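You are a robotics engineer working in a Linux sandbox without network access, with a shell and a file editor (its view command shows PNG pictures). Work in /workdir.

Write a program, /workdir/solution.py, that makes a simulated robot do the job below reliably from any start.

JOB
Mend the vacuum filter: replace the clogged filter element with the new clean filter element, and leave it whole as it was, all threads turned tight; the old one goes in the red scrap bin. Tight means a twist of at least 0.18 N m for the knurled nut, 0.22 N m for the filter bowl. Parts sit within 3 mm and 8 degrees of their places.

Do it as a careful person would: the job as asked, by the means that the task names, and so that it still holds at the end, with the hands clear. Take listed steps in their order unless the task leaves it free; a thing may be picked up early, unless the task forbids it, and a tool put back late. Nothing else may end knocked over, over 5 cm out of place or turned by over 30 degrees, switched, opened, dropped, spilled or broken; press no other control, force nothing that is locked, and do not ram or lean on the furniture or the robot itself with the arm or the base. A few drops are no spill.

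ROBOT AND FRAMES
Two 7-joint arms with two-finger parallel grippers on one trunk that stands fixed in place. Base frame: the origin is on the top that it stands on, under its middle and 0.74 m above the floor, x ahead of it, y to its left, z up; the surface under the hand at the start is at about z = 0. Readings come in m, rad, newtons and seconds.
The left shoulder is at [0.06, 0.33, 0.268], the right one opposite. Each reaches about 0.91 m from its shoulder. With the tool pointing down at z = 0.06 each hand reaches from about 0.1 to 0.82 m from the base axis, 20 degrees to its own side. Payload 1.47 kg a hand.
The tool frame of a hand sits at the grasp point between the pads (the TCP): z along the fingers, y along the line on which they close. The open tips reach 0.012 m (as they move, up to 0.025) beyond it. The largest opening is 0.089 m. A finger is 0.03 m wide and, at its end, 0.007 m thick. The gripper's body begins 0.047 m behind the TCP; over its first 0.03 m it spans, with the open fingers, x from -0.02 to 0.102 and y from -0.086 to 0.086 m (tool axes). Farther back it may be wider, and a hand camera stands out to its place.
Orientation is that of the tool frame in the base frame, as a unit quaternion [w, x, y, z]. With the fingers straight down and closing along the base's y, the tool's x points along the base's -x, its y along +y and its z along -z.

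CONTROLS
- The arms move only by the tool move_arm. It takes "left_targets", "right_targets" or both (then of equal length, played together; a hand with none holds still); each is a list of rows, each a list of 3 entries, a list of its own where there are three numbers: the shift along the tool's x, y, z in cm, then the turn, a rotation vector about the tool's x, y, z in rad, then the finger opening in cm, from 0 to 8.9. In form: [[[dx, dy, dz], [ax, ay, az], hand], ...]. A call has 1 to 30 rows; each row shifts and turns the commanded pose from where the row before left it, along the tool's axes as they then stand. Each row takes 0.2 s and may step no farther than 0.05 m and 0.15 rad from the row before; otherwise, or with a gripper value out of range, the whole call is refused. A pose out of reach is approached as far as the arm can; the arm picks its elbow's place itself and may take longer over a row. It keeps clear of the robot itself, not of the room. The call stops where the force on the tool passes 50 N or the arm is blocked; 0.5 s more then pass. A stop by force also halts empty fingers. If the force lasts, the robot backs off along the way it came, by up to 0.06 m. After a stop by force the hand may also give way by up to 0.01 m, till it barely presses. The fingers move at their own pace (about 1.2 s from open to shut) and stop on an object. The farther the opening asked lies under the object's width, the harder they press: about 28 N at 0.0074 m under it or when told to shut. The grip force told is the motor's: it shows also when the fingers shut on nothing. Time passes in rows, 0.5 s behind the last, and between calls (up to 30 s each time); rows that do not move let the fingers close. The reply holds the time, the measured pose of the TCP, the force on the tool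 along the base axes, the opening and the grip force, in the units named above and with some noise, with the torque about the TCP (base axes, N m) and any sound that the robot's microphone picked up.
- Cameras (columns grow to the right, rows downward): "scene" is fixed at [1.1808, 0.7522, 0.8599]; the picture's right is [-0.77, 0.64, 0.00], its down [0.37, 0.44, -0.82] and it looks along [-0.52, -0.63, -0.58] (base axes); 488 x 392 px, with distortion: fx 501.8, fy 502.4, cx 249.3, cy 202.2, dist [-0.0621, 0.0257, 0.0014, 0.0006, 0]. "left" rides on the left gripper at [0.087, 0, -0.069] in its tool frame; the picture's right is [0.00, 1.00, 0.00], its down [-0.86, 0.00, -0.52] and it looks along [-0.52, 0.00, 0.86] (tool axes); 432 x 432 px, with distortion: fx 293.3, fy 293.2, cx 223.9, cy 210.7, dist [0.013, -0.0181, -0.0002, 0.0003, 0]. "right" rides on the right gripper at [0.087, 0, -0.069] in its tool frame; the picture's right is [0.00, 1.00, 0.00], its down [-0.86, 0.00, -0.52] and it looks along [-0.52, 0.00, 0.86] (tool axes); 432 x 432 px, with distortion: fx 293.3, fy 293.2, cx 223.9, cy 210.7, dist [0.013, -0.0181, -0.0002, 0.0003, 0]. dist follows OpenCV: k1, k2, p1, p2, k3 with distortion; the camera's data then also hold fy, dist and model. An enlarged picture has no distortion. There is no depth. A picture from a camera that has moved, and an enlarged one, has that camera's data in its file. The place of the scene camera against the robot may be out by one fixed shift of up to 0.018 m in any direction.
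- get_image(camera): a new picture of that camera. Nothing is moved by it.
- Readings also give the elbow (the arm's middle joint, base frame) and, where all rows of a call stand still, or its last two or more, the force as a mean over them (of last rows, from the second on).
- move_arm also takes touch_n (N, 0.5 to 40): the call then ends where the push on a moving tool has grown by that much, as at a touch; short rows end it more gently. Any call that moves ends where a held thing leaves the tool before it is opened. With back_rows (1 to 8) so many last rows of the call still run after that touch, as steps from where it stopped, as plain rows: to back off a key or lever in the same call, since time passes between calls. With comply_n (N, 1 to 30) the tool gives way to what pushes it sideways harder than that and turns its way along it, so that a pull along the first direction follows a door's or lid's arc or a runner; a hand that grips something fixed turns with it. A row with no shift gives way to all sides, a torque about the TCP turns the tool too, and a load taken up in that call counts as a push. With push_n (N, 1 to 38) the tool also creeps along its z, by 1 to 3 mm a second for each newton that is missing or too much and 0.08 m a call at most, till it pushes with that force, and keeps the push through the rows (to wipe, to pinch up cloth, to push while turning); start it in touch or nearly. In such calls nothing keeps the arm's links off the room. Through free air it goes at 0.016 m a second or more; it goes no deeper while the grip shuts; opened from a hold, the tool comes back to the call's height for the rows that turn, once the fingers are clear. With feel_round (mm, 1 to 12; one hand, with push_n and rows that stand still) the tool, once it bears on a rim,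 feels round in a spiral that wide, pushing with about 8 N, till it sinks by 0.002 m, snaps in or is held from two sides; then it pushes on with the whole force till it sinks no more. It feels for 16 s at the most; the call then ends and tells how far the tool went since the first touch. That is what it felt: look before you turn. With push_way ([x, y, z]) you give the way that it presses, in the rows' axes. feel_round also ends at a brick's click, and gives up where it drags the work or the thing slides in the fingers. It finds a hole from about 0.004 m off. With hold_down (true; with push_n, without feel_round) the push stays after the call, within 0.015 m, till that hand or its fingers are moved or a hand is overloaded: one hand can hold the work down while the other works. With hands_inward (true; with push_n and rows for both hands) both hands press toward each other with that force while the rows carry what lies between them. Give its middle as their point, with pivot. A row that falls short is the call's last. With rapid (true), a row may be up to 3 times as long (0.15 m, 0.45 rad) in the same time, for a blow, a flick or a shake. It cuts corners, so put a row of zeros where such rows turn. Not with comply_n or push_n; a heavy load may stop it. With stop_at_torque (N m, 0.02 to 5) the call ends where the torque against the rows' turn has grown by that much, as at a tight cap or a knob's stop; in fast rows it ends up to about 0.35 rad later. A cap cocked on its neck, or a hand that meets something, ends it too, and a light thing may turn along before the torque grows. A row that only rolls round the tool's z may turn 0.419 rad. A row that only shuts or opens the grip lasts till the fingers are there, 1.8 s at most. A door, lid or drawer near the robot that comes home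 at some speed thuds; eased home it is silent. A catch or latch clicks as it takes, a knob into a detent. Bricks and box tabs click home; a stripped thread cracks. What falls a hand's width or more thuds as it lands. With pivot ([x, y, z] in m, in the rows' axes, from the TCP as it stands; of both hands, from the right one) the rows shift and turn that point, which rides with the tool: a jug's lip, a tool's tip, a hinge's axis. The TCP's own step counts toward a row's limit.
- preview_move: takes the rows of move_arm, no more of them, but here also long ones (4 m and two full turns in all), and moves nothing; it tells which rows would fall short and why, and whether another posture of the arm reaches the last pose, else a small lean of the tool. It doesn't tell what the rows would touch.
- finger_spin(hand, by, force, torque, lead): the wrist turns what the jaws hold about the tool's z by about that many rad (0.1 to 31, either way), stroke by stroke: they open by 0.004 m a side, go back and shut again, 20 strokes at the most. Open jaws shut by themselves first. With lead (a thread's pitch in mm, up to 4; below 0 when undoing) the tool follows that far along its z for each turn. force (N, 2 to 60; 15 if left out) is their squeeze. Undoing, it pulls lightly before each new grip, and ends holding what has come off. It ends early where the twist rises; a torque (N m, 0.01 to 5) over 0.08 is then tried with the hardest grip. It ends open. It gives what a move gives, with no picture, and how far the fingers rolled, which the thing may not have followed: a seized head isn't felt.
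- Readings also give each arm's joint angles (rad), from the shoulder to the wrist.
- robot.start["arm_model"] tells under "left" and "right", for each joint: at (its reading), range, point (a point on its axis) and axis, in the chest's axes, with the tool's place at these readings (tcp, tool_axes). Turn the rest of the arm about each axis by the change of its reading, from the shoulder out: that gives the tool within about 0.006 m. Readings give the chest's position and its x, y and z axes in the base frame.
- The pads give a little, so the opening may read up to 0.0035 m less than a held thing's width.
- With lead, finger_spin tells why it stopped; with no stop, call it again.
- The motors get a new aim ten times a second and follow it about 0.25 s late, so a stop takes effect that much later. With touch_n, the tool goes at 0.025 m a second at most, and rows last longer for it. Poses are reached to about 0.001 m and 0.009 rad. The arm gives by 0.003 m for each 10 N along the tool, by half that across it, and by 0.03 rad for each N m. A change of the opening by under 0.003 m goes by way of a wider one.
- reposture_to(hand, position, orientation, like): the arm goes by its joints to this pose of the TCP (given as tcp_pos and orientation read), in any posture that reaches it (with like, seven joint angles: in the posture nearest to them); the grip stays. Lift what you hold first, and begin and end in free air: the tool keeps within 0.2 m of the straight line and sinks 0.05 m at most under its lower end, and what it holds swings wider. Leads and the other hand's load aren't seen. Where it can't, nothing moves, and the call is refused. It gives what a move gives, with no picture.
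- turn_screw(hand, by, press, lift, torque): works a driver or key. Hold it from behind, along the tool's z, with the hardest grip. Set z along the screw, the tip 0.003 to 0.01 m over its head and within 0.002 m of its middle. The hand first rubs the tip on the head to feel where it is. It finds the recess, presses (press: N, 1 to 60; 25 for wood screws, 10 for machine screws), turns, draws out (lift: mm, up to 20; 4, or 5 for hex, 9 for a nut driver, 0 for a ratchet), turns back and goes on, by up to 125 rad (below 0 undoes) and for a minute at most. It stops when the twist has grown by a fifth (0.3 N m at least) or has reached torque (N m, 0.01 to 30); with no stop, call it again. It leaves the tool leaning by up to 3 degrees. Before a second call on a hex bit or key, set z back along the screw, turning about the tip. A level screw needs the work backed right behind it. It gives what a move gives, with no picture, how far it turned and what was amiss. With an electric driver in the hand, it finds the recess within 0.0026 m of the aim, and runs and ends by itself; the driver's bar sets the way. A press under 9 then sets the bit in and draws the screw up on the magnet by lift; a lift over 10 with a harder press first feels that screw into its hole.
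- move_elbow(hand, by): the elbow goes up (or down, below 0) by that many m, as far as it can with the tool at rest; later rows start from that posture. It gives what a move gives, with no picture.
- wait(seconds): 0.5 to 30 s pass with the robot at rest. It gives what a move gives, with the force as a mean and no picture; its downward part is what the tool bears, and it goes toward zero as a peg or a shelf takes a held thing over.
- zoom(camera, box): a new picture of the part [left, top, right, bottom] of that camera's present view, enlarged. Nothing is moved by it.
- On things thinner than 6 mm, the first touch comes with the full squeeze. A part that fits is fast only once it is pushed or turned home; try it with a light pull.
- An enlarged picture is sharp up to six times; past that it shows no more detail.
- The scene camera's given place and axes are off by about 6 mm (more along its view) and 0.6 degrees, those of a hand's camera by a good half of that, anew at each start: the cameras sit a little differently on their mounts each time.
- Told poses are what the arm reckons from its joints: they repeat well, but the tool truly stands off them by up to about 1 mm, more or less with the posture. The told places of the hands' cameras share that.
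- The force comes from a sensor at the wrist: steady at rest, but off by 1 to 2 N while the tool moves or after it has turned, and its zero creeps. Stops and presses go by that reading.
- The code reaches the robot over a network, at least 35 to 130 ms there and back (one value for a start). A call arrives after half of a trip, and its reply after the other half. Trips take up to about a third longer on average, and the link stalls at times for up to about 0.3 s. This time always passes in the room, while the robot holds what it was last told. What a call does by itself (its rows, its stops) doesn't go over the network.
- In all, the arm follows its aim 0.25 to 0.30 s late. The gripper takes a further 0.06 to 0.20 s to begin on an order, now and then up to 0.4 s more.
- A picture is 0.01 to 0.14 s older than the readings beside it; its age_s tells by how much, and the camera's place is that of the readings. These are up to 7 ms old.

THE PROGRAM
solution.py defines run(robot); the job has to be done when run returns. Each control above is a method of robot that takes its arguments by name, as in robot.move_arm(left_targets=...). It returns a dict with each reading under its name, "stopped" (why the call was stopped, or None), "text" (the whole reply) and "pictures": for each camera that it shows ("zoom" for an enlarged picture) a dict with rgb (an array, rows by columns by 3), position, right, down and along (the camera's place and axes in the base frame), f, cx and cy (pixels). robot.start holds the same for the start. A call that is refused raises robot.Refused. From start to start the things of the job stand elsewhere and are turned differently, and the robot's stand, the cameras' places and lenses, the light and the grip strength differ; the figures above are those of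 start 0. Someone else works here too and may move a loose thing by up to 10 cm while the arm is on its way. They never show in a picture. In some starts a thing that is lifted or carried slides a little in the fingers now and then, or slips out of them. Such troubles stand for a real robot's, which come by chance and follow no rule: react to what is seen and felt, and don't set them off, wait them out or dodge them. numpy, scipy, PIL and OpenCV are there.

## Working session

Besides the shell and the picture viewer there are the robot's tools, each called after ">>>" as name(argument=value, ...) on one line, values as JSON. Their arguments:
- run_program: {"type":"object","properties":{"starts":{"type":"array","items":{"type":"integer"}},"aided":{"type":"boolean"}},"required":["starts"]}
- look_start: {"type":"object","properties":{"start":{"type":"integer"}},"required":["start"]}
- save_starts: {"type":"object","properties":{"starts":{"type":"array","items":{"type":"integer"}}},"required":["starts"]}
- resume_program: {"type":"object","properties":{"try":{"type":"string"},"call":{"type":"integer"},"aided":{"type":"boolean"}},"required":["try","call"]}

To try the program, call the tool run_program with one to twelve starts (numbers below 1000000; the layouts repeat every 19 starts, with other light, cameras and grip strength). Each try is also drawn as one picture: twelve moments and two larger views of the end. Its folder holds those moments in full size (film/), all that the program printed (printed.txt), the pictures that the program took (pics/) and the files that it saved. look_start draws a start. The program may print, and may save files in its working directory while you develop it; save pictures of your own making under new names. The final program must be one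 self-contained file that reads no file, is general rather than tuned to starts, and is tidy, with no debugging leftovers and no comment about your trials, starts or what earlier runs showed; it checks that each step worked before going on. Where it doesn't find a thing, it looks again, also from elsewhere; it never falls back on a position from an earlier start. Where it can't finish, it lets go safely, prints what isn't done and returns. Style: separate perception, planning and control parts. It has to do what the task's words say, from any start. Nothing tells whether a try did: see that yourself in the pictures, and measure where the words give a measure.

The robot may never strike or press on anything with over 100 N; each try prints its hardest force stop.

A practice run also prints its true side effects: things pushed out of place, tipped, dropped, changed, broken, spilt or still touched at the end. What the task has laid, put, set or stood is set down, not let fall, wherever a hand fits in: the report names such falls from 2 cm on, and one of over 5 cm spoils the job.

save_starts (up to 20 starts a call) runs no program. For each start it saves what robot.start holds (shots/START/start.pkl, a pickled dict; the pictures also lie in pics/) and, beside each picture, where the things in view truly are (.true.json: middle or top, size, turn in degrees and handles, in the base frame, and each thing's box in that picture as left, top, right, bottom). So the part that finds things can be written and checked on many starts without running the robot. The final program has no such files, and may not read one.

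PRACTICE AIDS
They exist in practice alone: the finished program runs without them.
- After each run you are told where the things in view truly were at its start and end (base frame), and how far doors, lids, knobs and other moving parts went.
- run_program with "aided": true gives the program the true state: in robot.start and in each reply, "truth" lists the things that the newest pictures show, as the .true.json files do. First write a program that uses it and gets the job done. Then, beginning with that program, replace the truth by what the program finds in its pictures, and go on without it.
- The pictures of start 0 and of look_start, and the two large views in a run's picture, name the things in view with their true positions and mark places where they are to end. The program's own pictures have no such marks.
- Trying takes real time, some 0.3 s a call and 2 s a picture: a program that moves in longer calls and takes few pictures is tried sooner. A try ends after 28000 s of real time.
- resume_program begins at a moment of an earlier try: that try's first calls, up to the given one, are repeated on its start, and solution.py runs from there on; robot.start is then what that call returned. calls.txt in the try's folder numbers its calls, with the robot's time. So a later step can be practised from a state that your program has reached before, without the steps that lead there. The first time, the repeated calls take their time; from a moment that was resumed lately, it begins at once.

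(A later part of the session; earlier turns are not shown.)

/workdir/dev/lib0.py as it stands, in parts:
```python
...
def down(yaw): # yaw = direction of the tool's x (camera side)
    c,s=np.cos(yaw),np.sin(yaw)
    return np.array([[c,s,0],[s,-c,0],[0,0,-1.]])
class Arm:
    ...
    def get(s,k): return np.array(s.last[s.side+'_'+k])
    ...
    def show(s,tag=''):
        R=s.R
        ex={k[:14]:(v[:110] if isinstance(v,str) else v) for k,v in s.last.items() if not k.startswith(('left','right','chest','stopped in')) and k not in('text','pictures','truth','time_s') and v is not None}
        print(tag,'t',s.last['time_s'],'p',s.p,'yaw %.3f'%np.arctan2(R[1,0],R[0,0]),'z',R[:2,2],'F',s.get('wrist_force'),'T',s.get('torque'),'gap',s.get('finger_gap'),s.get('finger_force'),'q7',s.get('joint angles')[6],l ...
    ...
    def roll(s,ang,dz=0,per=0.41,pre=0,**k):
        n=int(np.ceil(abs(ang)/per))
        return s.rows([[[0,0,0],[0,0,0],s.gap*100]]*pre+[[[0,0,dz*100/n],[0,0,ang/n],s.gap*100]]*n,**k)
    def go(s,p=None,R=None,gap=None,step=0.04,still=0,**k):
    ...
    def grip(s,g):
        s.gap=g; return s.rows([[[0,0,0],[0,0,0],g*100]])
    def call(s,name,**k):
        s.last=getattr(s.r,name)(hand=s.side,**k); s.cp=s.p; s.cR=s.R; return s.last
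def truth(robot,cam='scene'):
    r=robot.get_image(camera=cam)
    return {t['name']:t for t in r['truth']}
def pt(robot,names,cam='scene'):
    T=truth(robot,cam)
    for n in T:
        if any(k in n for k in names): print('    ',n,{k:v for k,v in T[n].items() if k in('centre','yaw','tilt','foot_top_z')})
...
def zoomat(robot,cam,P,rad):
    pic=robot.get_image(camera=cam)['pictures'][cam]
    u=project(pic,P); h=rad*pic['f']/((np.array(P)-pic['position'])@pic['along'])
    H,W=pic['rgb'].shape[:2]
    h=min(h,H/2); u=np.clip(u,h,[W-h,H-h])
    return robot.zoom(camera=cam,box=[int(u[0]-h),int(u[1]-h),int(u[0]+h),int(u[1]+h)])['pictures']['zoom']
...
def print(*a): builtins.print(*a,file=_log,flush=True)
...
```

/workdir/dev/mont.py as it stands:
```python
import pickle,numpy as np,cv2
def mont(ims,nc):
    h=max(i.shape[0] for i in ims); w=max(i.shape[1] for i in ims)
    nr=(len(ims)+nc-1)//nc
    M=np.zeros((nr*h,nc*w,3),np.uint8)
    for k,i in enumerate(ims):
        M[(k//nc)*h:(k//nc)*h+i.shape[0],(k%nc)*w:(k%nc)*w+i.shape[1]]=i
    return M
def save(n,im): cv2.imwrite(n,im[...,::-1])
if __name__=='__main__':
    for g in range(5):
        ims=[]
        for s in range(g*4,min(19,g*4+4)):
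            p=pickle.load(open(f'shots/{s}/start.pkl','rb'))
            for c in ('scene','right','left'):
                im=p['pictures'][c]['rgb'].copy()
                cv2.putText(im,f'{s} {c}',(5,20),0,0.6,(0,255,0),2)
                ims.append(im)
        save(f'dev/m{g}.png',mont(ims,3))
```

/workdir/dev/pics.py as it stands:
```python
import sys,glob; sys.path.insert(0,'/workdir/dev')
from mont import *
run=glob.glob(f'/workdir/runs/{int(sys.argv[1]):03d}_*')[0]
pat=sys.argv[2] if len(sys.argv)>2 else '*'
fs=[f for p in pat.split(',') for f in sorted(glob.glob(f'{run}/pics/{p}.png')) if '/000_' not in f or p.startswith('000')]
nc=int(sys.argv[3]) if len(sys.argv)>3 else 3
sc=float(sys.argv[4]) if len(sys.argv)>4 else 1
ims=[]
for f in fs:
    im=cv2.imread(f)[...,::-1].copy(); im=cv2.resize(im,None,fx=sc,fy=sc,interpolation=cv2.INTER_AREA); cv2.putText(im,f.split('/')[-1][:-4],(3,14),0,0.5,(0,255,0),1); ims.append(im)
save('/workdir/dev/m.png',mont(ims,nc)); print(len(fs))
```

>>> resume_program(try="007_start3", call=146, aided=true)

```text
start 3: the program ran to its end; ended at 284 s after 48 calls; force stops 0; side effects: filter nut is still touched; picture: runs/008_start3/film.png
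truly, at the start (base frame, m): clean filter element middle [0.163, -0.254, 0.028], turned -131.0 degrees; baffle cap middle [0.29, -0.07, 0.1], turned -90.0 degrees; knurled nut middle [0.29, -0.07, 0.114], turned -90.0 degrees; filter bowl middle [0.29, -0.07, 0.088], turned -90.0 degrees; clogged filter element middle [0.29, -0.07, 0.07], turned -90.0 degrees; leaflet middle [0.546, 0.027, 0.133], turned -109.0 degrees; red scrap bin middle [0.227, 0.222, 0.038], turned -117.0 degrees
truly, at the end (base frame, m): clean filter element middle [0.29, -0.07, 0.07], turned -132.0 degrees; baffle cap middle [0.29, -0.07, 0.1], turned -55.0 degrees; knurled nut middle [0.29, -0.07, 0.119], turned 120.0 degrees; filter bowl middle [0.38, -0.27, 0.046], turned 149.0 degrees; clogged filter element middle [0.3, 0.079, 0.028], turned -90.0 degrees; leaflet middle [0.546, 0.027, 0.133], turned -109.0 degrees; red scrap bin middle [0.227, 0.222, 0.038], turned -117.0 degrees
```

```bash
cd /workdir; grep -v -E '^(left_|right_|chest|time_s)' runs/008*/log.txt | cut -c1-230;  tail -2 runs/008*/calls.txt
```

```text
right joints allow a turn about the tool's z of: [5.061, -1.92]
 t 223.1 p [ 0.299  -0.5013  0.3478] yaw 0.997 z [0.0032 0.0109] F [ 1.  -1.1 -0.3] T [ 0.11 -0.04  0.08] gap 0.0601 0.1 q7 -0.396 []
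 t 231.0 p [ 0.1633 -0.2539  0.1697] yaw 0.002 z [0. 0.] F [ 2.7 -2.   2.3] T [ 0.39  0.31 -0.05] gap 0.0601 0.1 q7 1.421 []
new t 234.0 p [ 0.163  -0.2533  0.0583] yaw -0.002 z [-0.    -0.002] F [ 2.6 -2.1  2.7] T [ 0.43  0.3  -0.05] gap 0.0333 27.3 q7 1.429 []
left joints allow a turn about the tool's z of: [0.349, -1.745]
over t 237.5 p [ 0.2895 -0.0691  0.1894] yaw -0.002 z [0.    0.002] F [ 2.4 -1.7  2. ] T [ 0.39  0.27 -0.05] gap 0.0333 28.6 q7 1.049 []
     clean filter element {'centre': [0.29, -0.069, 0.159], 'yaw': -132.0, 'tilt': 0, 'foot_top_z': [0.131, 0.187]}
seat t 242.3 p [ 0.2896 -0.0697  0.1002] yaw -0.002 z [0.002 0.002] F [ 0.3 -0.1  0.8] T [-0.05  0.    0.01] gap 0.0333 28.0 q7 1.051 [('stopped', 'stopped in row 20 (left hand): the force on the tool changed by as much as was ask
     clean filter element {'centre': [0.29, -0.07, 0.07], 'yaw': -132.0, 'tilt': 0, 'foot_top_z': [0.042, 0.098]}
     clean filter element {'centre': [0.29, -0.069, 0.07], 'yaw': -132.0, 'tilt': 0, 'foot_top_z': [0.042, 0.098]}
 t 251.8 p [ 0.2796 -0.3286  0.149 ] yaw 2.505 z [-0.0013  0.0088] F [ 0.3 -0.7 -0.1] T [ 0.09 -0.03  0.03] gap 0.0601 0.0 q7 -1.48 []
cap t 256.3 p [ 0.2806 -0.3303  0.026 ] yaw 2.492 z [0.0044 0.0006] F [ 0.  -0.2  0.2] T [ 0.01 -0.08  0.04] gap 0.0403 27.1 q7 -1.593 []
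 t 259.9 p [ 0.2911 -0.0704  0.1495] yaw 3.132 z [0.    0.002] F [ 0.4 -0.3 -0.5] T [0.05 0.06 0.  ] gap 0.0403 26.9 q7 -1.435 []
     baffle cap {'centre': [0.29, -0.07, 0.13], 'yaw': -52.0, 'tilt': 0, 'foot_top_z': [0.124, 0.136]}
seat t 262.6 p [ 0.2911 -0.0698  0.1313] yaw 3.130 z [0.    0.004] F [ 0.   0.2 -0.3] T [-0.03  0.04  0.  ] gap 0.0403 27.2 q7 -1.429 [('stopped', 'stopped in row 9 (right hand): the force on the tool changed by as much as was ask
     baffle cap {'centre': [0.291, -0.07, 0.112], 'yaw': -52.0, 'tilt': 0, 'foot_top_z': [0.106, 0.118]}
nut t 269.6 p [ 0.2835 -0.2207  0.0284] yaw 3.138 z [0.004 0.002] F [-0.2 -0.1  0.4] T [ 0.01 -0.02  0.  ] gap 0.026 28.1 q7 -1.749 []
 t 272.6 p [ 0.2921 -0.0701  0.1501] yaw 3.138 z [0.004 0.002] F [ 0.1  0.5 -0.9] T [-0.07  0.01  0.01] gap 0.026 28.4 q7 -1.435 []
     knurled nut {'centre': [0.289, -0.07, 0.13], 'yaw': -148.0, 'tilt': 0, 'foot_top_z': [0.122, 0.138]}
seat t 276.2 p [ 0.2926 -0.07    0.1397] yaw 3.138 z [0.002 0.002] F [0.5 1.  0.2] T [-0.08  0.02 -0.01] gap 0.026 27.6 q7 -1.433 [('stopped', 'stopped in row 13 (right hand): the force on the tool changed by as much as was asked;
     knurled nut {'centre': [0.29, -0.07, 0.119], 'yaw': -146.0, 'tilt': 0, 'foot_top_z': [0.111, 0.127]}
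press t 277.2 p [ 0.2926 -0.07    0.1397] yaw 3.138 z [0.004 0.002] F [2.4 2.8 1.3] T [-0.07  0.01  0.  ] gap 0.026 27.9 q7 -1.433 []
turned t 278.8 p [ 0.2908 -0.0726  0.1396] yaw 1.972 z [-0.0011 -0.0017] F [ 0.4 -0.3  0.3] T [-0.02 -0.15  0.04] gap 0.026 28.0 q7 -0.353 [('stopped', 'stopped in row 5 (right hand): the torque grew by the amount asked; the comma
stopped in row 5 (right hand): the torque grew by the amount asked; the commanded pose is now the measured one
     knurled nut {'centre': [0.29, -0.07, 0.119], 'yaw': 147.0, 'tilt': 0, 'foot_top_z': [0.111, 0.127]}
t t 279.8 p [ 0.2905 -0.0726  0.1395] yaw 1.890 z [-0.0007 -0.0044] F [ 0.1 -0.7 -0.4] T [ 0.09 -0.06  0.08] gap 0.026 27.6 q7 -0.281 []
t t 280.7 p [ 0.2903 -0.0727  0.1395] yaw 1.809 z [-0.0009 -0.0044] F [ 0.1 -0.8  0.3] T [-0.03 -0.08  0.08] gap 0.026 27.7 q7 -0.209 []
t t 281.6 p [ 0.2899 -0.0728  0.1394] yaw 1.735 z [-0.0011 -0.0043] F [-2.7 -0.7  0.3] T [ 0.04 -0.1   0.07] gap 0.026 27.8 q7 -0.136 []
t t 282.5 p [ 0.2897 -0.0729  0.1394] yaw 1.654 z [-0.0012 -0.0043] F [-3.5 -0.8  0.5] T [ 0.1  -0.19  0.1 ] gap 0.026 28.0 q7 -0.066 []
t t 283.3 p [ 0.2894 -0.0729  0.1394] yaw 1.574 z [-0.0014 -0.0042] F [-2.9 -0.6  0.5] T [ 0.08 -0.12  0.1 ] gap 0.026 28.0 q7 0.005 []
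t t 284.2 p [ 0.2892 -0.0727  0.1395] yaw 1.493 z [-0.0016 -0.0042] F [-2.7 -0.4  0.1] T [ 0.01 -0.16  0.1 ] gap 0.026 28.2 q7 0.073 []
     knurled nut {'centre': [0.29, -0.07, 0.119], 'yaw': 120.0, 'tilt': 0, 'foot_top_z': [0.111, 0.127]}
193 284.2 s move_arm
194 284.4 s get_image
```

```bash
cd /workdir; cat >> dev/lib0.py <<'E'
def fine(a,p,R=None,**k):
    R=a.cR if R is None else R
    a.go(p,R,**k)
    for i in range(2):
        e=np.linalg.norm(a.p-p); er=Rot.from_matrix(R.T@a.R).magnitude()
        if e<0.0004 and er<0.005: break
        a.cp=a.p; a.cR=a.R; a.go(p,R)
def screw(a,pitch,open_gap,n,name,tq):
    for i in range(n):
        if i: a.grip(0.0)
        z=a.cp[2]
        if i<1: a.go(a.cp-0.0007*Z); a.show('press')
        a.roll(4.6,pitch*4.6/6.283,stop_at_torque=tq); a.show('turned'); 
        if a.last['stopped']: print(a.last['stopped']); pt(a.r,[name],'right'); return
        if i<2: pt(a.r,[name],'right')
        if i<1: a.go(np.r_[a.cp[:2],z-pitch*4.6/6.283])
        a.gap=open_gap; a.roll(-4.6,pre=2)
E
cat dev/lib0.py - > solution.py <<'E'
def run(robot):
    a=Arm(robot,'right'); l=Arm(robot,'left')
    F=np.array([0.2897,-0.0698,0])
    B=np.array([0.38,-0.27,0]); N=np.array([0.2805,-0.22,0]); C=np.array([0.28,-0.33,0]); E=np.array([0.163,-0.254,0]); O=np.array([0.3,0.08,0])
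    a.go([0.3,-0.5,0.35],down(1.0),gap=0.06)
    l.roll(-2.0); l.go([0.3,0,0.3],down(-1.5)); l.go(E+0.17*Z,down(0),gap=0.06); l.go(E+0.058*Z); l.grip(0)
    l.go(E+0.19*Z); l.go(F+0.19*Z)
    l.go(F+0.09*Z,touch_n=8,step=0.005)
    l.grip(0.06); l.go(F+0.25*Z); l.go([0.35,0.4,0.4])
    fine(a,C+0.05*Z,down(2.5)); fine(a,C+0.026*Z); a.grip(0); a.show('cap'); a.go(C+0.15*Z); fine(a,F+0.14*Z,down(np.pi)); a.show(); pt(robot,['cap'],'right'); zoomat(robot,'right',F+0.12*Z,0.03)
    a.go(F+0.11*Z,touch_n=5,step=0.003); a.show('seat'); pt(robot,['cap'],'right')
    a.grip(0.06); a.go(F+0.17*Z); a.go(N+0.17*Z); fine(a,N+0.028*Z); a.grip(0); a.show('nut'); a.go(N+0.15*Z); a.go(F+0.15*Z); a.roll(0); fine(a,F+0.145*Z); a.show(); pt(robot,['nut'],'right'); zoomat(robot,'right',F+0.125*Z,0.025)
    a.go(F+0.13*Z,touch_n=3,step=0.001); a.show('seat'); pt(robot,['nut'],'right')
    screw(a,0.001,0.035,12,'nut',0.13)
    for i in range(8):
        a.roll(0.06); a.show('t'); pt(robot,['nut'],'right')
    a.grip(0.035); a.show('open'); a.go(R=down(1.0))
    a.call('finger_spin',by=1.5,lead=1,force=40,torque=0.3); a.show('spin'); pt(robot,['nut'],'right')
    a.call('finger_spin',by=1.5,lead=1,force=40,torque=0.3); a.show('spin'); pt(robot,['nut'],'right')
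    a.go(F+0.2*Z,down(np.pi),gap=0.08); a.go(B+0.2*Z); fine(a,B+0.083*Z); a.grip(0); a.go(B+0.22*Z); fine(a,F+0.22*Z); pt(robot,['bowl'],'right'); zoomat(robot,'right',F+0.16*Z,0.05)
    fine(a,F+0.145*Z)
    a.go(F+0.12*Z,touch_n=3,step=0.001); a.show('seat'); pt(robot,['bowl'],'right')
    screw(a,0.002,0.066,7,'bowl',0.2)
    for i in range(4):
        a.roll(0.05); a.show('t'); pt(robot,['bowl'],'right')
        if a.get('torque')[2]>0.42: break
    a.grip(0.08); a.show('open'); a.go(F+0.25*Z)
E
```

```text
(no output)
```

>>> resume_program(try="007_start3", call=146, aided=true)

```text
start 3: the program crashed; ended at 278 s after 37 calls; force stops 0; side effects: filter nut is still touched; picture: runs/009_start3/film.png
truly, at the start (base frame, m): clean filter element middle [0.163, -0.254, 0.028], turned -131.0 degrees; baffle cap middle [0.29, -0.07, 0.1], turned -90.0 degrees; knurled nut middle [0.29, -0.07, 0.114], turned -90.0 degrees; filter bowl middle [0.29, -0.07, 0.088], turned -90.0 degrees; clogged filter element middle [0.29, -0.07, 0.07], turned -90.0 degrees; leaflet middle [0.546, 0.027, 0.133], turned -109.0 degrees; red scrap bin middle [0.227, 0.222, 0.038], turned -117.0 degrees
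truly, at the end (base frame, m): clean filter element middle [0.29, -0.07, 0.07], turned -132.0 degrees; baffle cap middle [0.29, -0.07, 0.1], turned -51.0 degrees; knurled nut middle [0.289, -0.069, 0.13], turned -148.0 degrees; filter bowl middle [0.38, -0.27, 0.046], turned 149.0 degrees; clogged filter element middle [0.3, 0.079, 0.028], turned -90.0 degrees; leaflet middle [0.546, 0.027, 0.133], turned -109.0 degrees; red scrap bin middle [0.227, 0.222, 0.038], turned -117.0 degrees
Traceback (most recent call last):
  File "solution.py", line 115, in run
    a.grip(0.06); a.go(F+0.17*Z); a.go(N+0.17*Z); fine(a,N+0.028*Z); a.grip(0); a.show('nut'); a.go(N+0.15*Z); a.go(F+0.15*Z); a.roll(0); fine(a,F+0.145*Z); a.show(); pt(robot,['nut'],'right'); zoomat(robot,'right',F+0.125*Z,0.025)
                                                                                                                               ~~~~~~^^^
  File "solution.py", line 32, in roll
    return s.rows([[[0,0,0],[0,0,0],s.gap*100]]*pre+[[[0,0,dz*100/n],[0,0,ang/n],s.gap*100]]*n,**k)
                                                           ~~~~~~^~
ZeroDivisionError: division by zero
```

```bash
cd /workdir; cat runs/009*/log.txt | sed -E "s/z \[[^]]*\] //; s/'foot_top_z'//; s/stopped in row//" | cut -c1-230;  tail -2 runs/009*/calls.txt; python3 dev/pics.py 9 '*zoom' 3 0.9
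```

```text
cap t 257.4 p [ 0.2795 -0.33    0.0262] yaw 2.496 F [ 0.6 -0.3 -0.1] T [0.01 0.   0.03] gap 0.0403 27.1 q7 -1.595 []
 t 262.7 p [ 0.289  -0.0697  0.1404] yaw 3.142 F [ 0.5  0.2 -0.1] T [-0.02  0.07  0.  ] gap 0.0403 27.0 q7 -1.435 []
     baffle cap {'centre': [0.29, -0.07, 0.12], 'yaw': -51.0, 'tilt': 0, : [0.114, 0.126]}
seat t 265.6 p [ 0.2894 -0.0698  0.1202] yaw 3.142 F [-0.1 -0.2  0.9] T [-0.01  0.02  0.  ] gap 0.0403 27.2 q7 -1.428 [('stopped', ' 9 (right hand): the force on the tool changed by as much as was asked; the commanded pose now l')
     baffle cap {'centre': [0.29, -0.07, 0.1], 'yaw': -51.0, 'tilt': 0, : [0.094, 0.106]}
nut t 274.7 p [ 0.2801 -0.2196  0.0277] yaw 3.142 F [-0.3 -0.1  0.7] T [ 0.01 -0.05  0.  ] gap 0.026 27.9 q7 -1.745 []
182 276.2 s move_arm
183 277.7 s move_arm
1
```

```bash
cd /workdir; sed -i 's/a.roll(0); //' solution.py
```

```text
(no output)
```

>>> resume_program(try="007_start3", call=146, aided=true)

```text
start 3: the program ran to its end; ended at 417 s after 121 calls; force stops 0; side effects: none; picture: runs/010_start3/film.png
truly, at the start (base frame, m): clean filter element middle [0.163, -0.254, 0.028], turned -131.0 degrees; baffle cap middle [0.29, -0.07, 0.1], turned -90.0 degrees; knurled nut middle [0.29, -0.07, 0.114], turned -90.0 degrees; filter bowl middle [0.29, -0.07, 0.088], turned -90.0 degrees; clogged filter element middle [0.29, -0.07, 0.07], turned -90.0 degrees; leaflet middle [0.546, 0.027, 0.133], turned -109.0 degrees; red scrap bin middle [0.227, 0.222, 0.038], turned -117.0 degrees
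truly, at the end (base frame, m): clean filter element middle [0.29, -0.07, 0.07], turned -131.0 degrees; baffle cap middle [0.291, -0.07, 0.1], turned -42.0 degrees; knurled nut middle [0.29, -0.07, 0.118], turned -114.0 degrees; filter bowl middle [0.294, -0.068, 0.1], turned 176.0 degrees; clogged filter element middle [0.3, 0.079, 0.028], turned -90.0 degrees; leaflet middle [0.546, 0.027, 0.133], turned -109.0 degrees; red scrap bin middle [0.227, 0.222, 0.038], turned -117.0 degrees
```

```bash
cd /workdir; cat runs/010*/log.txt | tail -n +7| sed -E "s/z \[[^]]*\] //; s/'foot_top_z'//; s/stopped in row//" | cut -c1-230;  tail -2 runs/010*/calls.txt; python3 dev/pics.py 10 '*zoom' 3 0.9
```

```text
 t 280.3 p [ 0.2899 -0.0697  0.1452] yaw 3.138 F [-0.8 -0.1 -0.3] T [ 0.03 -0.12  0.01] gap 0.026 28.3 q7 -1.428 []
     knurled nut {'centre': [0.29, -0.07, 0.125], 'yaw': -148.0, 'tilt': 1, : [0.117, 0.134]}
seat t 283.1 p [ 0.2899 -0.0697  0.1395] yaw 3.138 F [-0.2 -0.2  0.4] T [ 0.06 -0.01  0.  ] gap 0.026 28.1 q7 -1.426 [('stopped', ' 9 (right hand): the force on the tool changed by as much as was asked; the commanded pose now l')]
     knurled nut {'centre': [0.29, -0.07, 0.119], 'yaw': -148.0, 'tilt': 0, : [0.111, 0.127]}
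press t 284.1 p [ 0.2899 -0.0697  0.1395] yaw 3.138 F [ 0.2 -0.6  0.5] T [0.1  0.03 0.  ] gap 0.026 27.7 q7 -1.426 []
turned t 287.4 p [ 0.2892 -0.0702  0.1388] yaw 0.925 F [ 0.2 -0.2 -0.1] T [ 0.07 -0.13  0.06] gap 0.026 28.0 q7 0.595 [('stopped', ' 8 (right hand): the torque grew by the amount asked; the commanded pose is now the measured one')
 8 (right hand): the torque grew by the amount asked; the commanded pose is now the measured one
     knurled nut {'centre': [0.29, -0.07, 0.119], 'yaw': 85.0, 'tilt': 0, : [0.111, 0.127]}
t t 288.5 p [ 0.2891 -0.0701  0.1388] yaw 0.871 F [ 0.2 -0.6 -0.6] T [ 0.04 -0.11  0.1 ] gap 0.026 28.6 q7 0.641 []
     knurled nut {'centre': [0.29, -0.07, 0.119], 'yaw': 82.0, 'tilt': 0, : [0.111, 0.127]}
t t 289.5 p [ 0.2891 -0.0701  0.1388] yaw 0.810 F [ 1.  -0.8 -0.9] T [-0.01 -0.09  0.11] gap 0.026 27.9 q7 0.691 []
     knurled nut {'centre': [0.29, -0.07, 0.119], 'yaw': 79.0, 'tilt': 0, : [0.111, 0.127]}
t t 290.6 p [ 0.2891 -0.0701  0.1387] yaw 0.749 F [ 0.3 -0.5 -0.2] T [ 0.09 -0.11  0.11] gap 0.026 27.8 q7 0.742 []
     knurled nut {'centre': [0.29, -0.07, 0.119], 'yaw': 75.0, 'tilt': 0, : [0.111, 0.127]}
t t 291.6 p [ 0.2891 -0.07    0.1387] yaw 0.690 F [ 0.2 -0.3 -0.6] T [ 0.   -0.15  0.1 ] gap 0.026 27.5 q7 0.792 []
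     knurled nut {'centre': [0.29, -0.07, 0.119], 'yaw': 72.0, 'tilt': 0, : [0.111, 0.127]}
t t 292.6 p [ 0.2891 -0.07    0.1387] yaw 0.628 F [ 0.8 -0.5 -0.2] T [ 0.01 -0.06  0.11] gap 0.026 28.1 q7 0.852 []
     knurled nut {'centre': [0.29, -0.07, 0.119], 'yaw': 68.0, 'tilt': 0, : [0.111, 0.127]}
t t 293.6 p [ 0.2891 -0.07    0.1387] yaw 0.572 F [ 0.9 -1.1  0.1] T [ 0.11 -0.09  0.12] gap 0.026 28.2 q7 0.899 []
     knurled nut {'centre': [0.29, -0.07, 0.119], 'yaw': 65.0, 'tilt': 0, : [0.111, 0.127]}
t t 294.6 p [ 0.2891 -0.07    0.1387] yaw 0.504 F [ 1.1 -0.4 -0.3] T [ 0.02 -0.07  0.1 ] gap 0.026 27.8 q7 0.955 []
     knurled nut {'centre': [0.29, -0.07, 0.119], 'yaw': 61.0, 'tilt': 0, : [0.111, 0.127]}
t t 295.6 p [ 0.2891 -0.0699  0.1387] yaw 0.448 F [ 1.1 -0.2 -0.2] T [-0.02 -0.03  0.11] gap 0.026 27.9 q7 1.002 []
     knurled nut {'centre': [0.29, -0.07, 0.119], 'yaw': 58.0, 'tilt': 0, : [0.111, 0.127]}
open t 296.9 p [ 0.2891 -0.07    0.1386] yaw 0.448 F [ 0.9 -0.4 -0.8] T [ 0.   -0.06  0.09] gap 0.0348 0.0 q7 1.002 []
spin t 306.2 p [ 0.2892 -0.0691  0.1387] yaw -0.491 F [ 0.6 -1.1 -0.5] T [ 0.1  -0.11  0.09] gap 0.0387 0.1 q7 1.538 [('fingers rolled', 1.501), ('strokes', 2)]
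     knurled nut {'centre': [0.29, -0.07, 0.119], 'yaw': -28.0, 'tilt': 0, : [0.111, 0.127]}
spin t 321.2 p [ 0.2895 -0.0696  0.1384] yaw -0.947 F [ 0.4 -0.3 -0.5] T [-0.02 -0.13  0.08] gap 0.0393 0.1 q7 1.916 [('fingers rolled', 1.501), ('strokes', 2)]
     knurled nut {'centre': [0.29, -0.07, 0.118], 'yaw': -114.0, 'tilt': 0, : [0.11, 0.126]}
     filter bowl {'centre': [0.298, -0.087, 0.184], 'yaw': 148.0, 'tilt': 0, : [0.138, 0.23]}
seat t 346.4 p [ 0.298  -0.0862  0.2105] yaw -3.140 F [ 0.1  0.1 -0.5] T [-0.01  0.01  0.01] gap 0.0551 27.2 q7 3.054 []
     filter bowl {'centre': [0.298, -0.087, 0.174], 'yaw': 148.0, 'tilt': 0, : [0.128, 0.22]}
press t 347.4 p [ 0.298  -0.0862  0.2102] yaw -3.140 F [-0.2 -0.1 -0.5] T [ 0.01 -0.03  0.  ] gap 0.0551 27.6 q7 3.054 []
turned t 348.3 p [ 0.298  -0.0862  0.21  ] yaw -3.140 F [ 0.   0.1 -0.9] T [-0.01  0.    0.  ] gap 0.0551 27.2 q7 3.054 []
     filter bowl {'centre': [0.298, -0.087, 0.174], 'yaw': 148.0, 'tilt': 0, : [0.128, 0.22]}
turned t 358.2 p [ 0.2987 -0.0858  0.209 ] yaw 3.138 F [-0.4  0.9  0.1] T [-0.08  0.08 -0.06] gap 0.0 20.9 q7 3.063 []
     filter bowl {'centre': [0.294, -0.068, 0.1], 'yaw': 176.0, 'tilt': 5, : [0.051, 0.149]}
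turned t 367.8 p [ 0.298  -0.086   0.2081] yaw 3.142 F [-0.4  1.5  0.3] T [-0.17  0.1  -0.07] gap 0.0 19.6 q7 3.061 []
turned t 377.3 p [ 0.2989 -0.0861  0.2065] yaw -3.136 F [-0.2  1.2  0.3] T [-0.15  0.13 -0.07] gap 0.0 22.4 q7 3.061 []
turned t 386.9 p [ 0.2985 -0.0859  0.2053] yaw -3.136 F [ 0.   0.5 -0.2] T [-0.03  0.16 -0.06] gap 0.0 22.4 q7 3.06 []
turned t 396.4 p [ 0.2982 -0.086   0.2043] yaw -3.138 F [-0.1  0.4  0.4] T [-0.01  0.14 -0.07] gap 0.0 23.1 q7 3.065 []
turned t 405.8 p [ 0.2983 -0.0864  0.203 ] yaw -3.136 F [-0.3  0.9  0.4] T [-0.09  0.11 -0.07] gap 0.0 20.6 q7 3.063 []
t t 411.2 p [ 0.2987 -0.0867  0.2031] yaw 1.409 F [-0.2  0.2 -0.3] T [-0.04 -0.03  0.  ] gap 0.0655 0.1 q7 -0.911 []
     filter bowl {'centre': [0.294, -0.068, 0.1], 'yaw': 176.0, 'tilt': 5, : [0.051, 0.149]}
t t 412.3 p [ 0.2987 -0.0866  0.2031] yaw 1.365 F [-0.1  0.   0. ] T [-0.01 -0.02  0.01] gap 0.0655 0.0 q7 -0.869 []
     filter bowl {'centre': [0.294, -0.068, 0.1], 'yaw': 176.0, 'tilt': 5, : [0.051, 0.149]}
t t 413.3 p [ 0.2987 -0.0866  0.203 ] yaw 1.314 F [ 0.  -0.1 -0.1] T [ 0.02 -0.01  0.01] gap 0.0655 0.0 q7 -0.824 []
     filter bowl {'centre': [0.294, -0.068, 0.1], 'yaw': 176.0, 'tilt': 5, : [0.051, 0.149]}
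t t 414.4 p [ 0.2987 -0.0867  0.2029] yaw 1.264 F [-0.5  0.3  0.1] T [-0.05 -0.08  0.01] gap 0.0655 0.0 q7 -0.778 []
     filter bowl {'centre': [0.294, -0.068, 0.1], 'yaw': 176.0, 'tilt': 5, : [0.051, 0.149]}
open t 415.8 p [ 0.2987 -0.0866  0.2029] yaw 1.264 F [0.  0.2 0.3] T [-0.04 -0.02  0.01] gap 0.0796 0.1 q7 -0.778 []
266 415.8 s move_arm
267 417.3 s move_arm
3
```

View /workdir/dev/m.png

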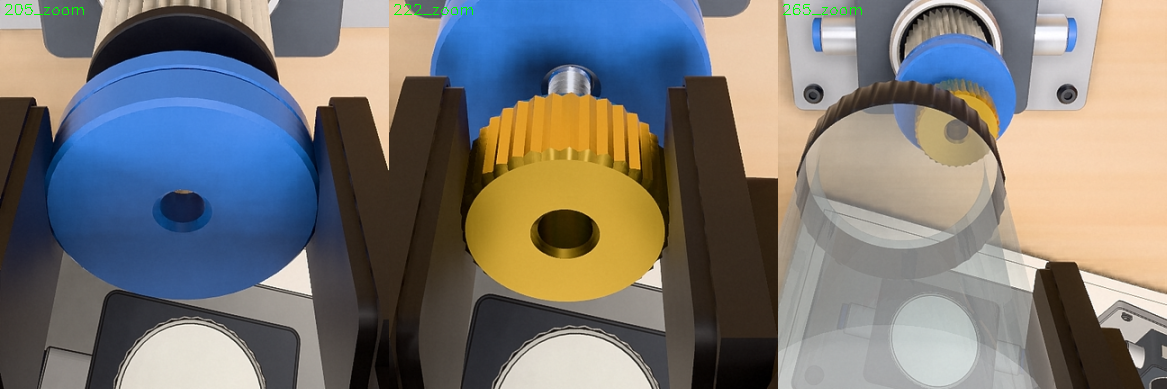

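```bash
cd /workdir; cat dev/lib0.py - > solution.py <<'E'
def run(robot):
    a=Arm(robot,'right'); l=Arm(robot,'left')
    T0={t['name']:t for t in robot.start['truth'] if 'centre' in t}
    n='clean filter element'
    E=np.array(T0[n]['centre']); E[2]=0
    def chk(tag):
        T=truth(robot,'right')
        if n not in T: T=truth(robot,'scene')
        t=T.get(n)
        ex={k:v for k,v in a.last.items() if not k.startswith(('left_','right_','chest','right joints')) and k not in('text','pictures','truth','time_s') and v is not None}
        if t is None: print(tag,'unseen',ex); return None
        print(tag,a.last['time_s'],t['centre'],np.round((np.array(t['centre'])-a.p)*1000),t['tilt'],a.get('finger_gap'),a.get('finger_force'),ex)
        return np.array(t['centre'])
    print('E',E)
    l.go([0.3,0.36,0.42])
    az=np.arctan2(E[1]+0.33,E[0]-0.06)
    a.go(E+0.33*Z); a.roll(np.pi-az-1.2); a.go(E+0.17*Z,gap=0.06); c=chk('hover')
    if np.linalg.norm(c[:2]-E[:2])>0.002: E[:2]=c[:2]; a.go(E+0.17*Z); chk('hover2')
    fine(a,E+0.09*Z); c=chk('low'); E[:2]=c[:2]; a.go(E+0.09*Z); a.go(E+0.06*Z); a.grip(0); chk('grip')
    a.go(E+0.22*Z); chk('lift')
    for i in range(3):
        a.go([0.33,-0.18,0.22]); chk('carry')
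        a.go([0.28,-0.08,0.22]); chk('carry')
        if a.get('finger_gap')<0.02: return
    a.go(E+0.22*Z); a.go(E+0.075*Z); a.go(E+0.04*Z,touch_n=3,step=0.004); chk('down'); a.grip(0.06); a.go(E+0.2*Z)
E
```

```text
(no output)
```

>>> run_program(starts=[4,12,14,15,17,23,31,33,34,36,42,50], aided=true)

```text
start 4: the program ran to its end; ended at 33 s after 33 calls; force stops 0; side effects: none; picture: runs/011_start4/film.png
truly, at the start (base frame, m): clean filter element middle [0.244, -0.21, 0.028], turned -163.0 degrees; baffle cap middle [0.29, 0.03, 0.1], turned -90.0 degrees; knurled nut middle [0.29, 0.03, 0.114], turned -90.0 degrees; filter bowl middle [0.29, 0.03, 0.088], turned -90.0 degrees; clogged filter element middle [0.29, 0.03, 0.07], turned -90.0 degrees; leaflet middle [0.522, 0.07, 0.133], turned -100.0 degrees; red scrap bin middle [0.192, 0.195, 0.038], turned -99.0 degrees
truly, at the end (base frame, m): clean filter element middle [0.245, -0.211, 0.028], turned -163.0 degrees; baffle cap middle [0.29, 0.03, 0.1], turned -90.0 degrees; knurled nut middle [0.29, 0.03, 0.114], turned -90.0 degrees; filter bowl middle [0.29, 0.03, 0.088], turned -90.0 degrees; clogged filter element middle [0.29, 0.03, 0.07], turned -90.0 degrees; leaflet middle [0.522, 0.07, 0.133], turned -100.0 degrees; red scrap bin middle [0.192, 0.195, 0.038], turned -99.0 degrees

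start 12: the program ran to its end; ended at 33 s after 33 calls; force stops 0; side effects: none; picture: runs/011_start12/film.png
truly, at the start (base frame, m): clean filter element middle [0.351, -0.197, 0.028], turned 36.0 degrees; baffle cap middle [0.39, 0.03, 0.1], turned -90.0 degrees; knurled nut middle [0.39, 0.03, 0.114], turned -90.0 degrees; filter bowl middle [0.39, 0.03, 0.088], turned -90.0 degrees; clogged filter element middle [0.39, 0.03, 0.07], turned -90.0 degrees; red scrap bin top [0.263, 0.193, 0.003], turned -128.0 degrees; red scrap bin middle [0.253, 0.201, 0.038], turned -128.0 degrees; leaflet middle [0.698, 0.007, 0.133], turned -87.0 degrees
truly, at the end (base frame, m): clean filter element middle [0.351, -0.196, 0.028], turned 36.0 degrees; baffle cap middle [0.39, 0.03, 0.1], turned -90.0 degrees; knurled nut middle [0.39, 0.03, 0.114], turned -90.0 degrees; filter bowl middle [0.39, 0.03, 0.088], turned -90.0 degrees; clogged filter element middle [0.39, 0.03, 0.07], turned -90.0 degrees; red scrap bin top [0.263, 0.193, 0.003], turned -128.0 degrees; leaflet middle [0.698, 0.007, 0.133], turned -87.0 degrees; red scrap bin middle [0.253, 0.201, 0.038], turned -128.0 degrees

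start 14: the program ran to its end; ended at 35 s after 31 calls; force stops 0; side effects: none; picture: runs/011_start14/film.png
truly, at the start (base frame, m): clean filter element middle [0.402, -0.211, 0.028], turned 16.0 degrees; baffle cap middle [0.39, -0.07, 0.1], turned -90.0 degrees; knurled nut middle [0.39, -0.07, 0.114], turned -90.0 degrees; filter bowl middle [0.39, -0.07, 0.088], turned -90.0 degrees; clogged filter element middle [0.39, -0.07, 0.07], turned -90.0 degrees; red scrap bin top [0.268, 0.176, 0.003], turned -93.0 degrees; red scrap bin middle [0.255, 0.177, 0.038], turned -93.0 degrees; leaflet middle [0.594, -0.022, 0.133], turned -94.0 degrees
truly, at the end (base frame, m): clean filter element middle [0.403, -0.21, 0.028], turned 16.0 degrees; baffle cap middle [0.39, -0.07, 0.1], turned -90.0 degrees; knurled nut middle [0.39, -0.07, 0.114], turned -90.0 degrees; filter bowl middle [0.39, -0.07, 0.088], turned -90.0 degrees; clogged filter element middle [0.39, -0.07, 0.07], turned -90.0 degrees; red scrap bin top [0.268, 0.176, 0.003], turned -93.0 degrees; leaflet middle [0.594, -0.022, 0.133], turned -94.0 degrees; red scrap bin middle [0.255, 0.177, 0.038], turned -93.0 degrees

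start 15: the program ran to its end; ended at 33 s after 31 calls; force stops 0; side effects: none; picture: runs/011_start15/film.png
truly, at the start (base frame, m): clean filter element middle [0.204, -0.167, 0.028], turned 8.0 degrees; baffle cap middle [0.24, -0.02, 0.1], turned -90.0 degrees; knurled nut middle [0.24, -0.02, 0.114], turned -90.0 degrees; filter bowl middle [0.24, -0.02, 0.088], turned -90.0 degrees; clogged filter element middle [0.24, -0.02, 0.07], turned -90.0 degrees; leaflet middle [0.537, 0.0, 0.133], turned -98.0 degrees; red scrap bin middle [0.173, 0.17, 0.038], turned -87.0 degrees
truly, at the end (base frame, m): clean filter element middle [0.205, -0.166, 0.028], turned 11.0 degrees; baffle cap middle [0.24, -0.02, 0.1], turned -90.0 degrees; knurled nut middle [0.24, -0.02, 0.114], turned -90.0 degrees; filter bowl middle [0.24, -0.02, 0.088], turned -90.0 degrees; clogged filter element middle [0.24, -0.02, 0.07], turned -90.0 degrees; red scrap bin middle [0.173, 0.17, 0.038], turned -87.0 degrees; leaflet middle [0.537, 0.0, 0.133], turned -98.0 degrees

start 17: the program ran to its end; ended at 33 s after 33 calls; force stops 0; side effects: none; picture: runs/011_start17/film.png
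truly, at the start (base frame, m): clean filter element middle [0.392, -0.205, 0.028], turned 96.0 degrees; baffle cap middle [0.39, -0.07, 0.1], turned -90.0 degrees; knurled nut middle [0.39, -0.07, 0.114], turned -90.0 degrees; filter bowl middle [0.39, -0.07, 0.088], turned -90.0 degrees; clogged filter element middle [0.39, -0.07, 0.07], turned -90.0 degrees; red scrap bin top [0.33, 0.196, 0.003], turned -56.0 degrees; red scrap bin middle [0.319, 0.189, 0.038], turned -56.0 degrees; leaflet middle [0.676, -0.112, 0.133], turned -99.0 degrees
truly, at the end (base frame, m): clean filter element middle [0.392, -0.204, 0.028], turned 97.0 degrees; baffle cap middle [0.39, -0.07, 0.1], turned -90.0 degrees; knurled nut middle [0.39, -0.07, 0.114], turned -90.0 degrees; filter bowl middle [0.39, -0.07, 0.088], turned -90.0 degrees; clogged filter element middle [0.39, -0.07, 0.07], turned -90.0 degrees; red scrap bin top [0.33, 0.196, 0.003], turned -56.0 degrees; leaflet middle [0.676, -0.112, 0.133], turned -99.0 degrees; red scrap bin middle [0.319, 0.189, 0.038], turned -56.0 degrees

start 23: the program ran to its end; ended at 32 s after 32 calls; force stops 0; side effects: none; picture: runs/011_start23/film.png
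truly, at the start (base frame, m): clean filter element middle [0.244, -0.21, 0.028], turned -163.0 degrees; baffle cap middle [0.29, 0.03, 0.1], turned -90.0 degrees; knurled nut middle [0.29, 0.03, 0.114], turned -90.0 degrees; filter bowl middle [0.29, 0.03, 0.088], turned -90.0 degrees; clogged filter element middle [0.29, 0.03, 0.07], turned -90.0 degrees; leaflet middle [0.522, 0.07, 0.133], turned -100.0 degrees; red scrap bin middle [0.192, 0.195, 0.038], turned -99.0 degrees
truly, at the end (base frame, m): clean filter element middle [0.245, -0.21, 0.028], turned -163.0 degrees; baffle cap middle [0.29, 0.03, 0.1], turned -90.0 degrees; knurled nut middle [0.29, 0.03, 0.114], turned -90.0 degrees; filter bowl middle [0.29, 0.03, 0.088], turned -90.0 degrees; clogged filter element middle [0.29, 0.03, 0.07], turned -90.0 degrees; leaflet middle [0.522, 0.07, 0.133], turned -100.0 degrees; red scrap bin middle [0.192, 0.195, 0.038], turned -99.0 degrees

start 31: the program ran to its end; ended at 31 s after 33 calls; force stops 0; side effects: none; picture: runs/011_start31/film.png
truly, at the start (base frame, m): clean filter element middle [0.351, -0.197, 0.028], turned 36.0 degrees; baffle cap middle [0.39, 0.03, 0.1], turned -90.0 degrees; knurled nut middle [0.39, 0.03, 0.114], turned -90.0 degrees; filter bowl middle [0.39, 0.03, 0.088], turned -90.0 degrees; clogged filter element middle [0.39, 0.03, 0.07], turned -90.0 degrees; red scrap bin top [0.263, 0.193, 0.003], turned -128.0 degrees; red scrap bin middle [0.253, 0.201, 0.038], turned -128.0 degrees; leaflet middle [0.698, 0.007, 0.133], turned -87.0 degrees
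truly, at the end (base frame, m): clean filter element middle [0.27, -0.162, 0.028], turned 39.0 degrees; baffle cap middle [0.39, 0.03, 0.1], turned -90.0 degrees; knurled nut middle [0.39, 0.03, 0.114], turned -90.0 degrees; filter bowl middle [0.39, 0.03, 0.088], turned -90.0 degrees; clogged filter element middle [0.39, 0.03, 0.07], turned -90.0 degrees; red scrap bin top [0.263, 0.193, 0.003], turned -128.0 degrees; red scrap bin middle [0.253, 0.201, 0.038], turned -128.0 degrees

start 33: the program ran to its end; ended at 34 s after 33 calls; force stops 0; side effects: none; picture: runs/011_start33/film.png
truly, at the start (base frame, m): clean filter element middle [0.402, -0.211, 0.028], turned 16.0 degrees; baffle cap middle [0.39, -0.07, 0.1], turned -90.0 degrees; knurled nut middle [0.39, -0.07, 0.114], turned -90.0 degrees; filter bowl middle [0.39, -0.07, 0.088], turned -90.0 degrees; clogged filter element middle [0.39, -0.07, 0.07], turned -90.0 degrees; red scrap bin top [0.269, 0.176, 0.003], turned -93.0 degrees; red scrap bin middle [0.255, 0.177, 0.038], turned -93.0 degrees; leaflet middle [0.594, -0.022, 0.133], turned -94.0 degrees
truly, at the end (base frame, m): clean filter element middle [0.401, -0.21, 0.028], turned 15.0 degrees; baffle cap middle [0.39, -0.07, 0.1], turned -90.0 degrees; knurled nut middle [0.39, -0.07, 0.114], turned -90.0 degrees; filter bowl middle [0.39, -0.07, 0.088], turned -90.0 degrees; clogged filter element middle [0.39, -0.07, 0.07], turned -90.0 degrees; red scrap bin top [0.269, 0.176, 0.003], turned -93.0 degrees; leaflet middle [0.594, -0.022, 0.133], turned -94.0 degrees; red scrap bin middle [0.255, 0.177, 0.038], turned -93.0 degrees

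start 34: the program ran to its end; ended at 32 s after 33 calls; force stops 0; side effects: none; picture: runs/011_start34/film.png
truly, at the start (base frame, m): clean filter element middle [0.204, -0.167, 0.028], turned 8.0 degrees; baffle cap middle [0.24, -0.02, 0.1], turned -90.0 degrees; knurled nut middle [0.24, -0.02, 0.114], turned -90.0 degrees; filter bowl middle [0.24, -0.02, 0.088], turned -90.0 degrees; clogged filter element middle [0.24, -0.02, 0.07], turned -90.0 degrees; leaflet middle [0.537, 0.0, 0.133], turned -98.0 degrees; red scrap bin middle [0.173, 0.17, 0.038], turned -87.0 degrees
truly, at the end (base frame, m): clean filter element middle [0.204, -0.167, 0.028], turned 9.0 degrees; baffle cap middle [0.24, -0.02, 0.1], turned -90.0 degrees; knurled nut middle [0.24, -0.02, 0.114], turned -90.0 degrees; filter bowl middle [0.24, -0.02, 0.088], turned -90.0 degrees; clogged filter element middle [0.24, -0.02, 0.07], turned -90.0 degrees; red scrap bin middle [0.173, 0.17, 0.038], turned -87.0 degrees; leaflet middle [0.537, 0.0, 0.133], turned -98.0 degrees

start 36: the program ran to its end; ended at 33 s after 33 calls; force stops 0; side effects: none; picture: runs/011_start36/film.png
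truly, at the start (base frame, m): clean filter element middle [0.392, -0.205, 0.028], turned 96.0 degrees; baffle cap middle [0.39, -0.07, 0.1], turned -90.0 degrees; knurled nut middle [0.39, -0.07, 0.114], turned -90.0 degrees; filter bowl middle [0.39, -0.07, 0.088], turned -90.0 degrees; clogged filter element middle [0.39, -0.07, 0.07], turned -90.0 degrees; red scrap bin top [0.33, 0.196, 0.003], turned -56.0 degrees; red scrap bin middle [0.319, 0.189, 0.038], turned -56.0 degrees; leaflet middle [0.676, -0.113, 0.133], turned -99.0 degrees
truly, at the end (base frame, m): clean filter element middle [0.392, -0.204, 0.028], turned 97.0 degrees; baffle cap middle [0.39, -0.07, 0.1], turned -90.0 degrees; knurled nut middle [0.39, -0.07, 0.114], turned -90.0 degrees; filter bowl middle [0.39, -0.07, 0.088], turned -90.0 degrees; clogged filter element middle [0.39, -0.07, 0.07], turned -90.0 degrees; red scrap bin top [0.33, 0.196, 0.003], turned -56.0 degrees; leaflet middle [0.676, -0.113, 0.133], turned -99.0 degrees; red scrap bin middle [0.319, 0.189, 0.038], turned -56.0 degrees

start 42: the program ran to its end; ended at 33 s after 33 calls; force stops 0; side effects: none; picture: runs/011_start42/film.png
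truly, at the start (base frame, m): clean filter element middle [0.244, -0.21, 0.028], turned -163.0 degrees; baffle cap middle [0.29, 0.03, 0.1], turned -90.0 degrees; knurled nut middle [0.29, 0.03, 0.114], turned -90.0 degrees; filter bowl middle [0.29, 0.03, 0.088], turned -90.0 degrees; clogged filter element middle [0.29, 0.03, 0.07], turned -90.0 degrees; leaflet middle [0.522, 0.07, 0.133], turned -100.0 degrees; red scrap bin middle [0.192, 0.195, 0.038], turned -99.0 degrees
truly, at the end (base frame, m): clean filter element middle [0.244, -0.211, 0.028], turned -163.0 degrees; baffle cap middle [0.29, 0.03, 0.1], turned -90.0 degrees; knurled nut middle [0.29, 0.03, 0.114], turned -90.0 degrees; filter bowl middle [0.29, 0.03, 0.088], turned -90.0 degrees; clogged filter element middle [0.29, 0.03, 0.07], turned -90.0 degrees; leaflet middle [0.522, 0.07, 0.133], turned -100.0 degrees; red scrap bin middle [0.192, 0.195, 0.038], turned -99.0 degrees

start 50: the program ran to its end; ended at 33 s after 33 calls; force stops 0; side effects: none; picture: runs/011_start50/film.png
truly, at the start (base frame, m): clean filter element middle [0.351, -0.197, 0.028], turned 36.0 degrees; baffle cap middle [0.39, 0.03, 0.1], turned -90.0 degrees; knurled nut middle [0.39, 0.03, 0.114], turned -90.0 degrees; filter bowl middle [0.39, 0.03, 0.088], turned -90.0 degrees; clogged filter element middle [0.39, 0.03, 0.07], turned -90.0 degrees; red scrap bin top [0.263, 0.193, 0.003], turned -128.0 degrees; red scrap bin middle [0.253, 0.201, 0.038], turned -128.0 degrees; leaflet middle [0.698, 0.007, 0.133], turned -87.0 degrees
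truly, at the end (base frame, m): clean filter element middle [0.351, -0.196, 0.028], turned 36.0 degrees; baffle cap middle [0.39, 0.03, 0.1], turned -90.0 degrees; knurled nut middle [0.39, 0.03, 0.114], turned -90.0 degrees; filter bowl middle [0.39, 0.03, 0.088], turned -90.0 degrees; clogged filter element middle [0.39, 0.03, 0.07], turned -90.0 degrees; red scrap bin top [0.263, 0.193, 0.003], turned -128.0 degrees; leaflet middle [0.698, 0.007, 0.133], turned -87.0 degrees; red scrap bin middle [0.253, 0.201, 0.038], turned -128.0 degrees
```

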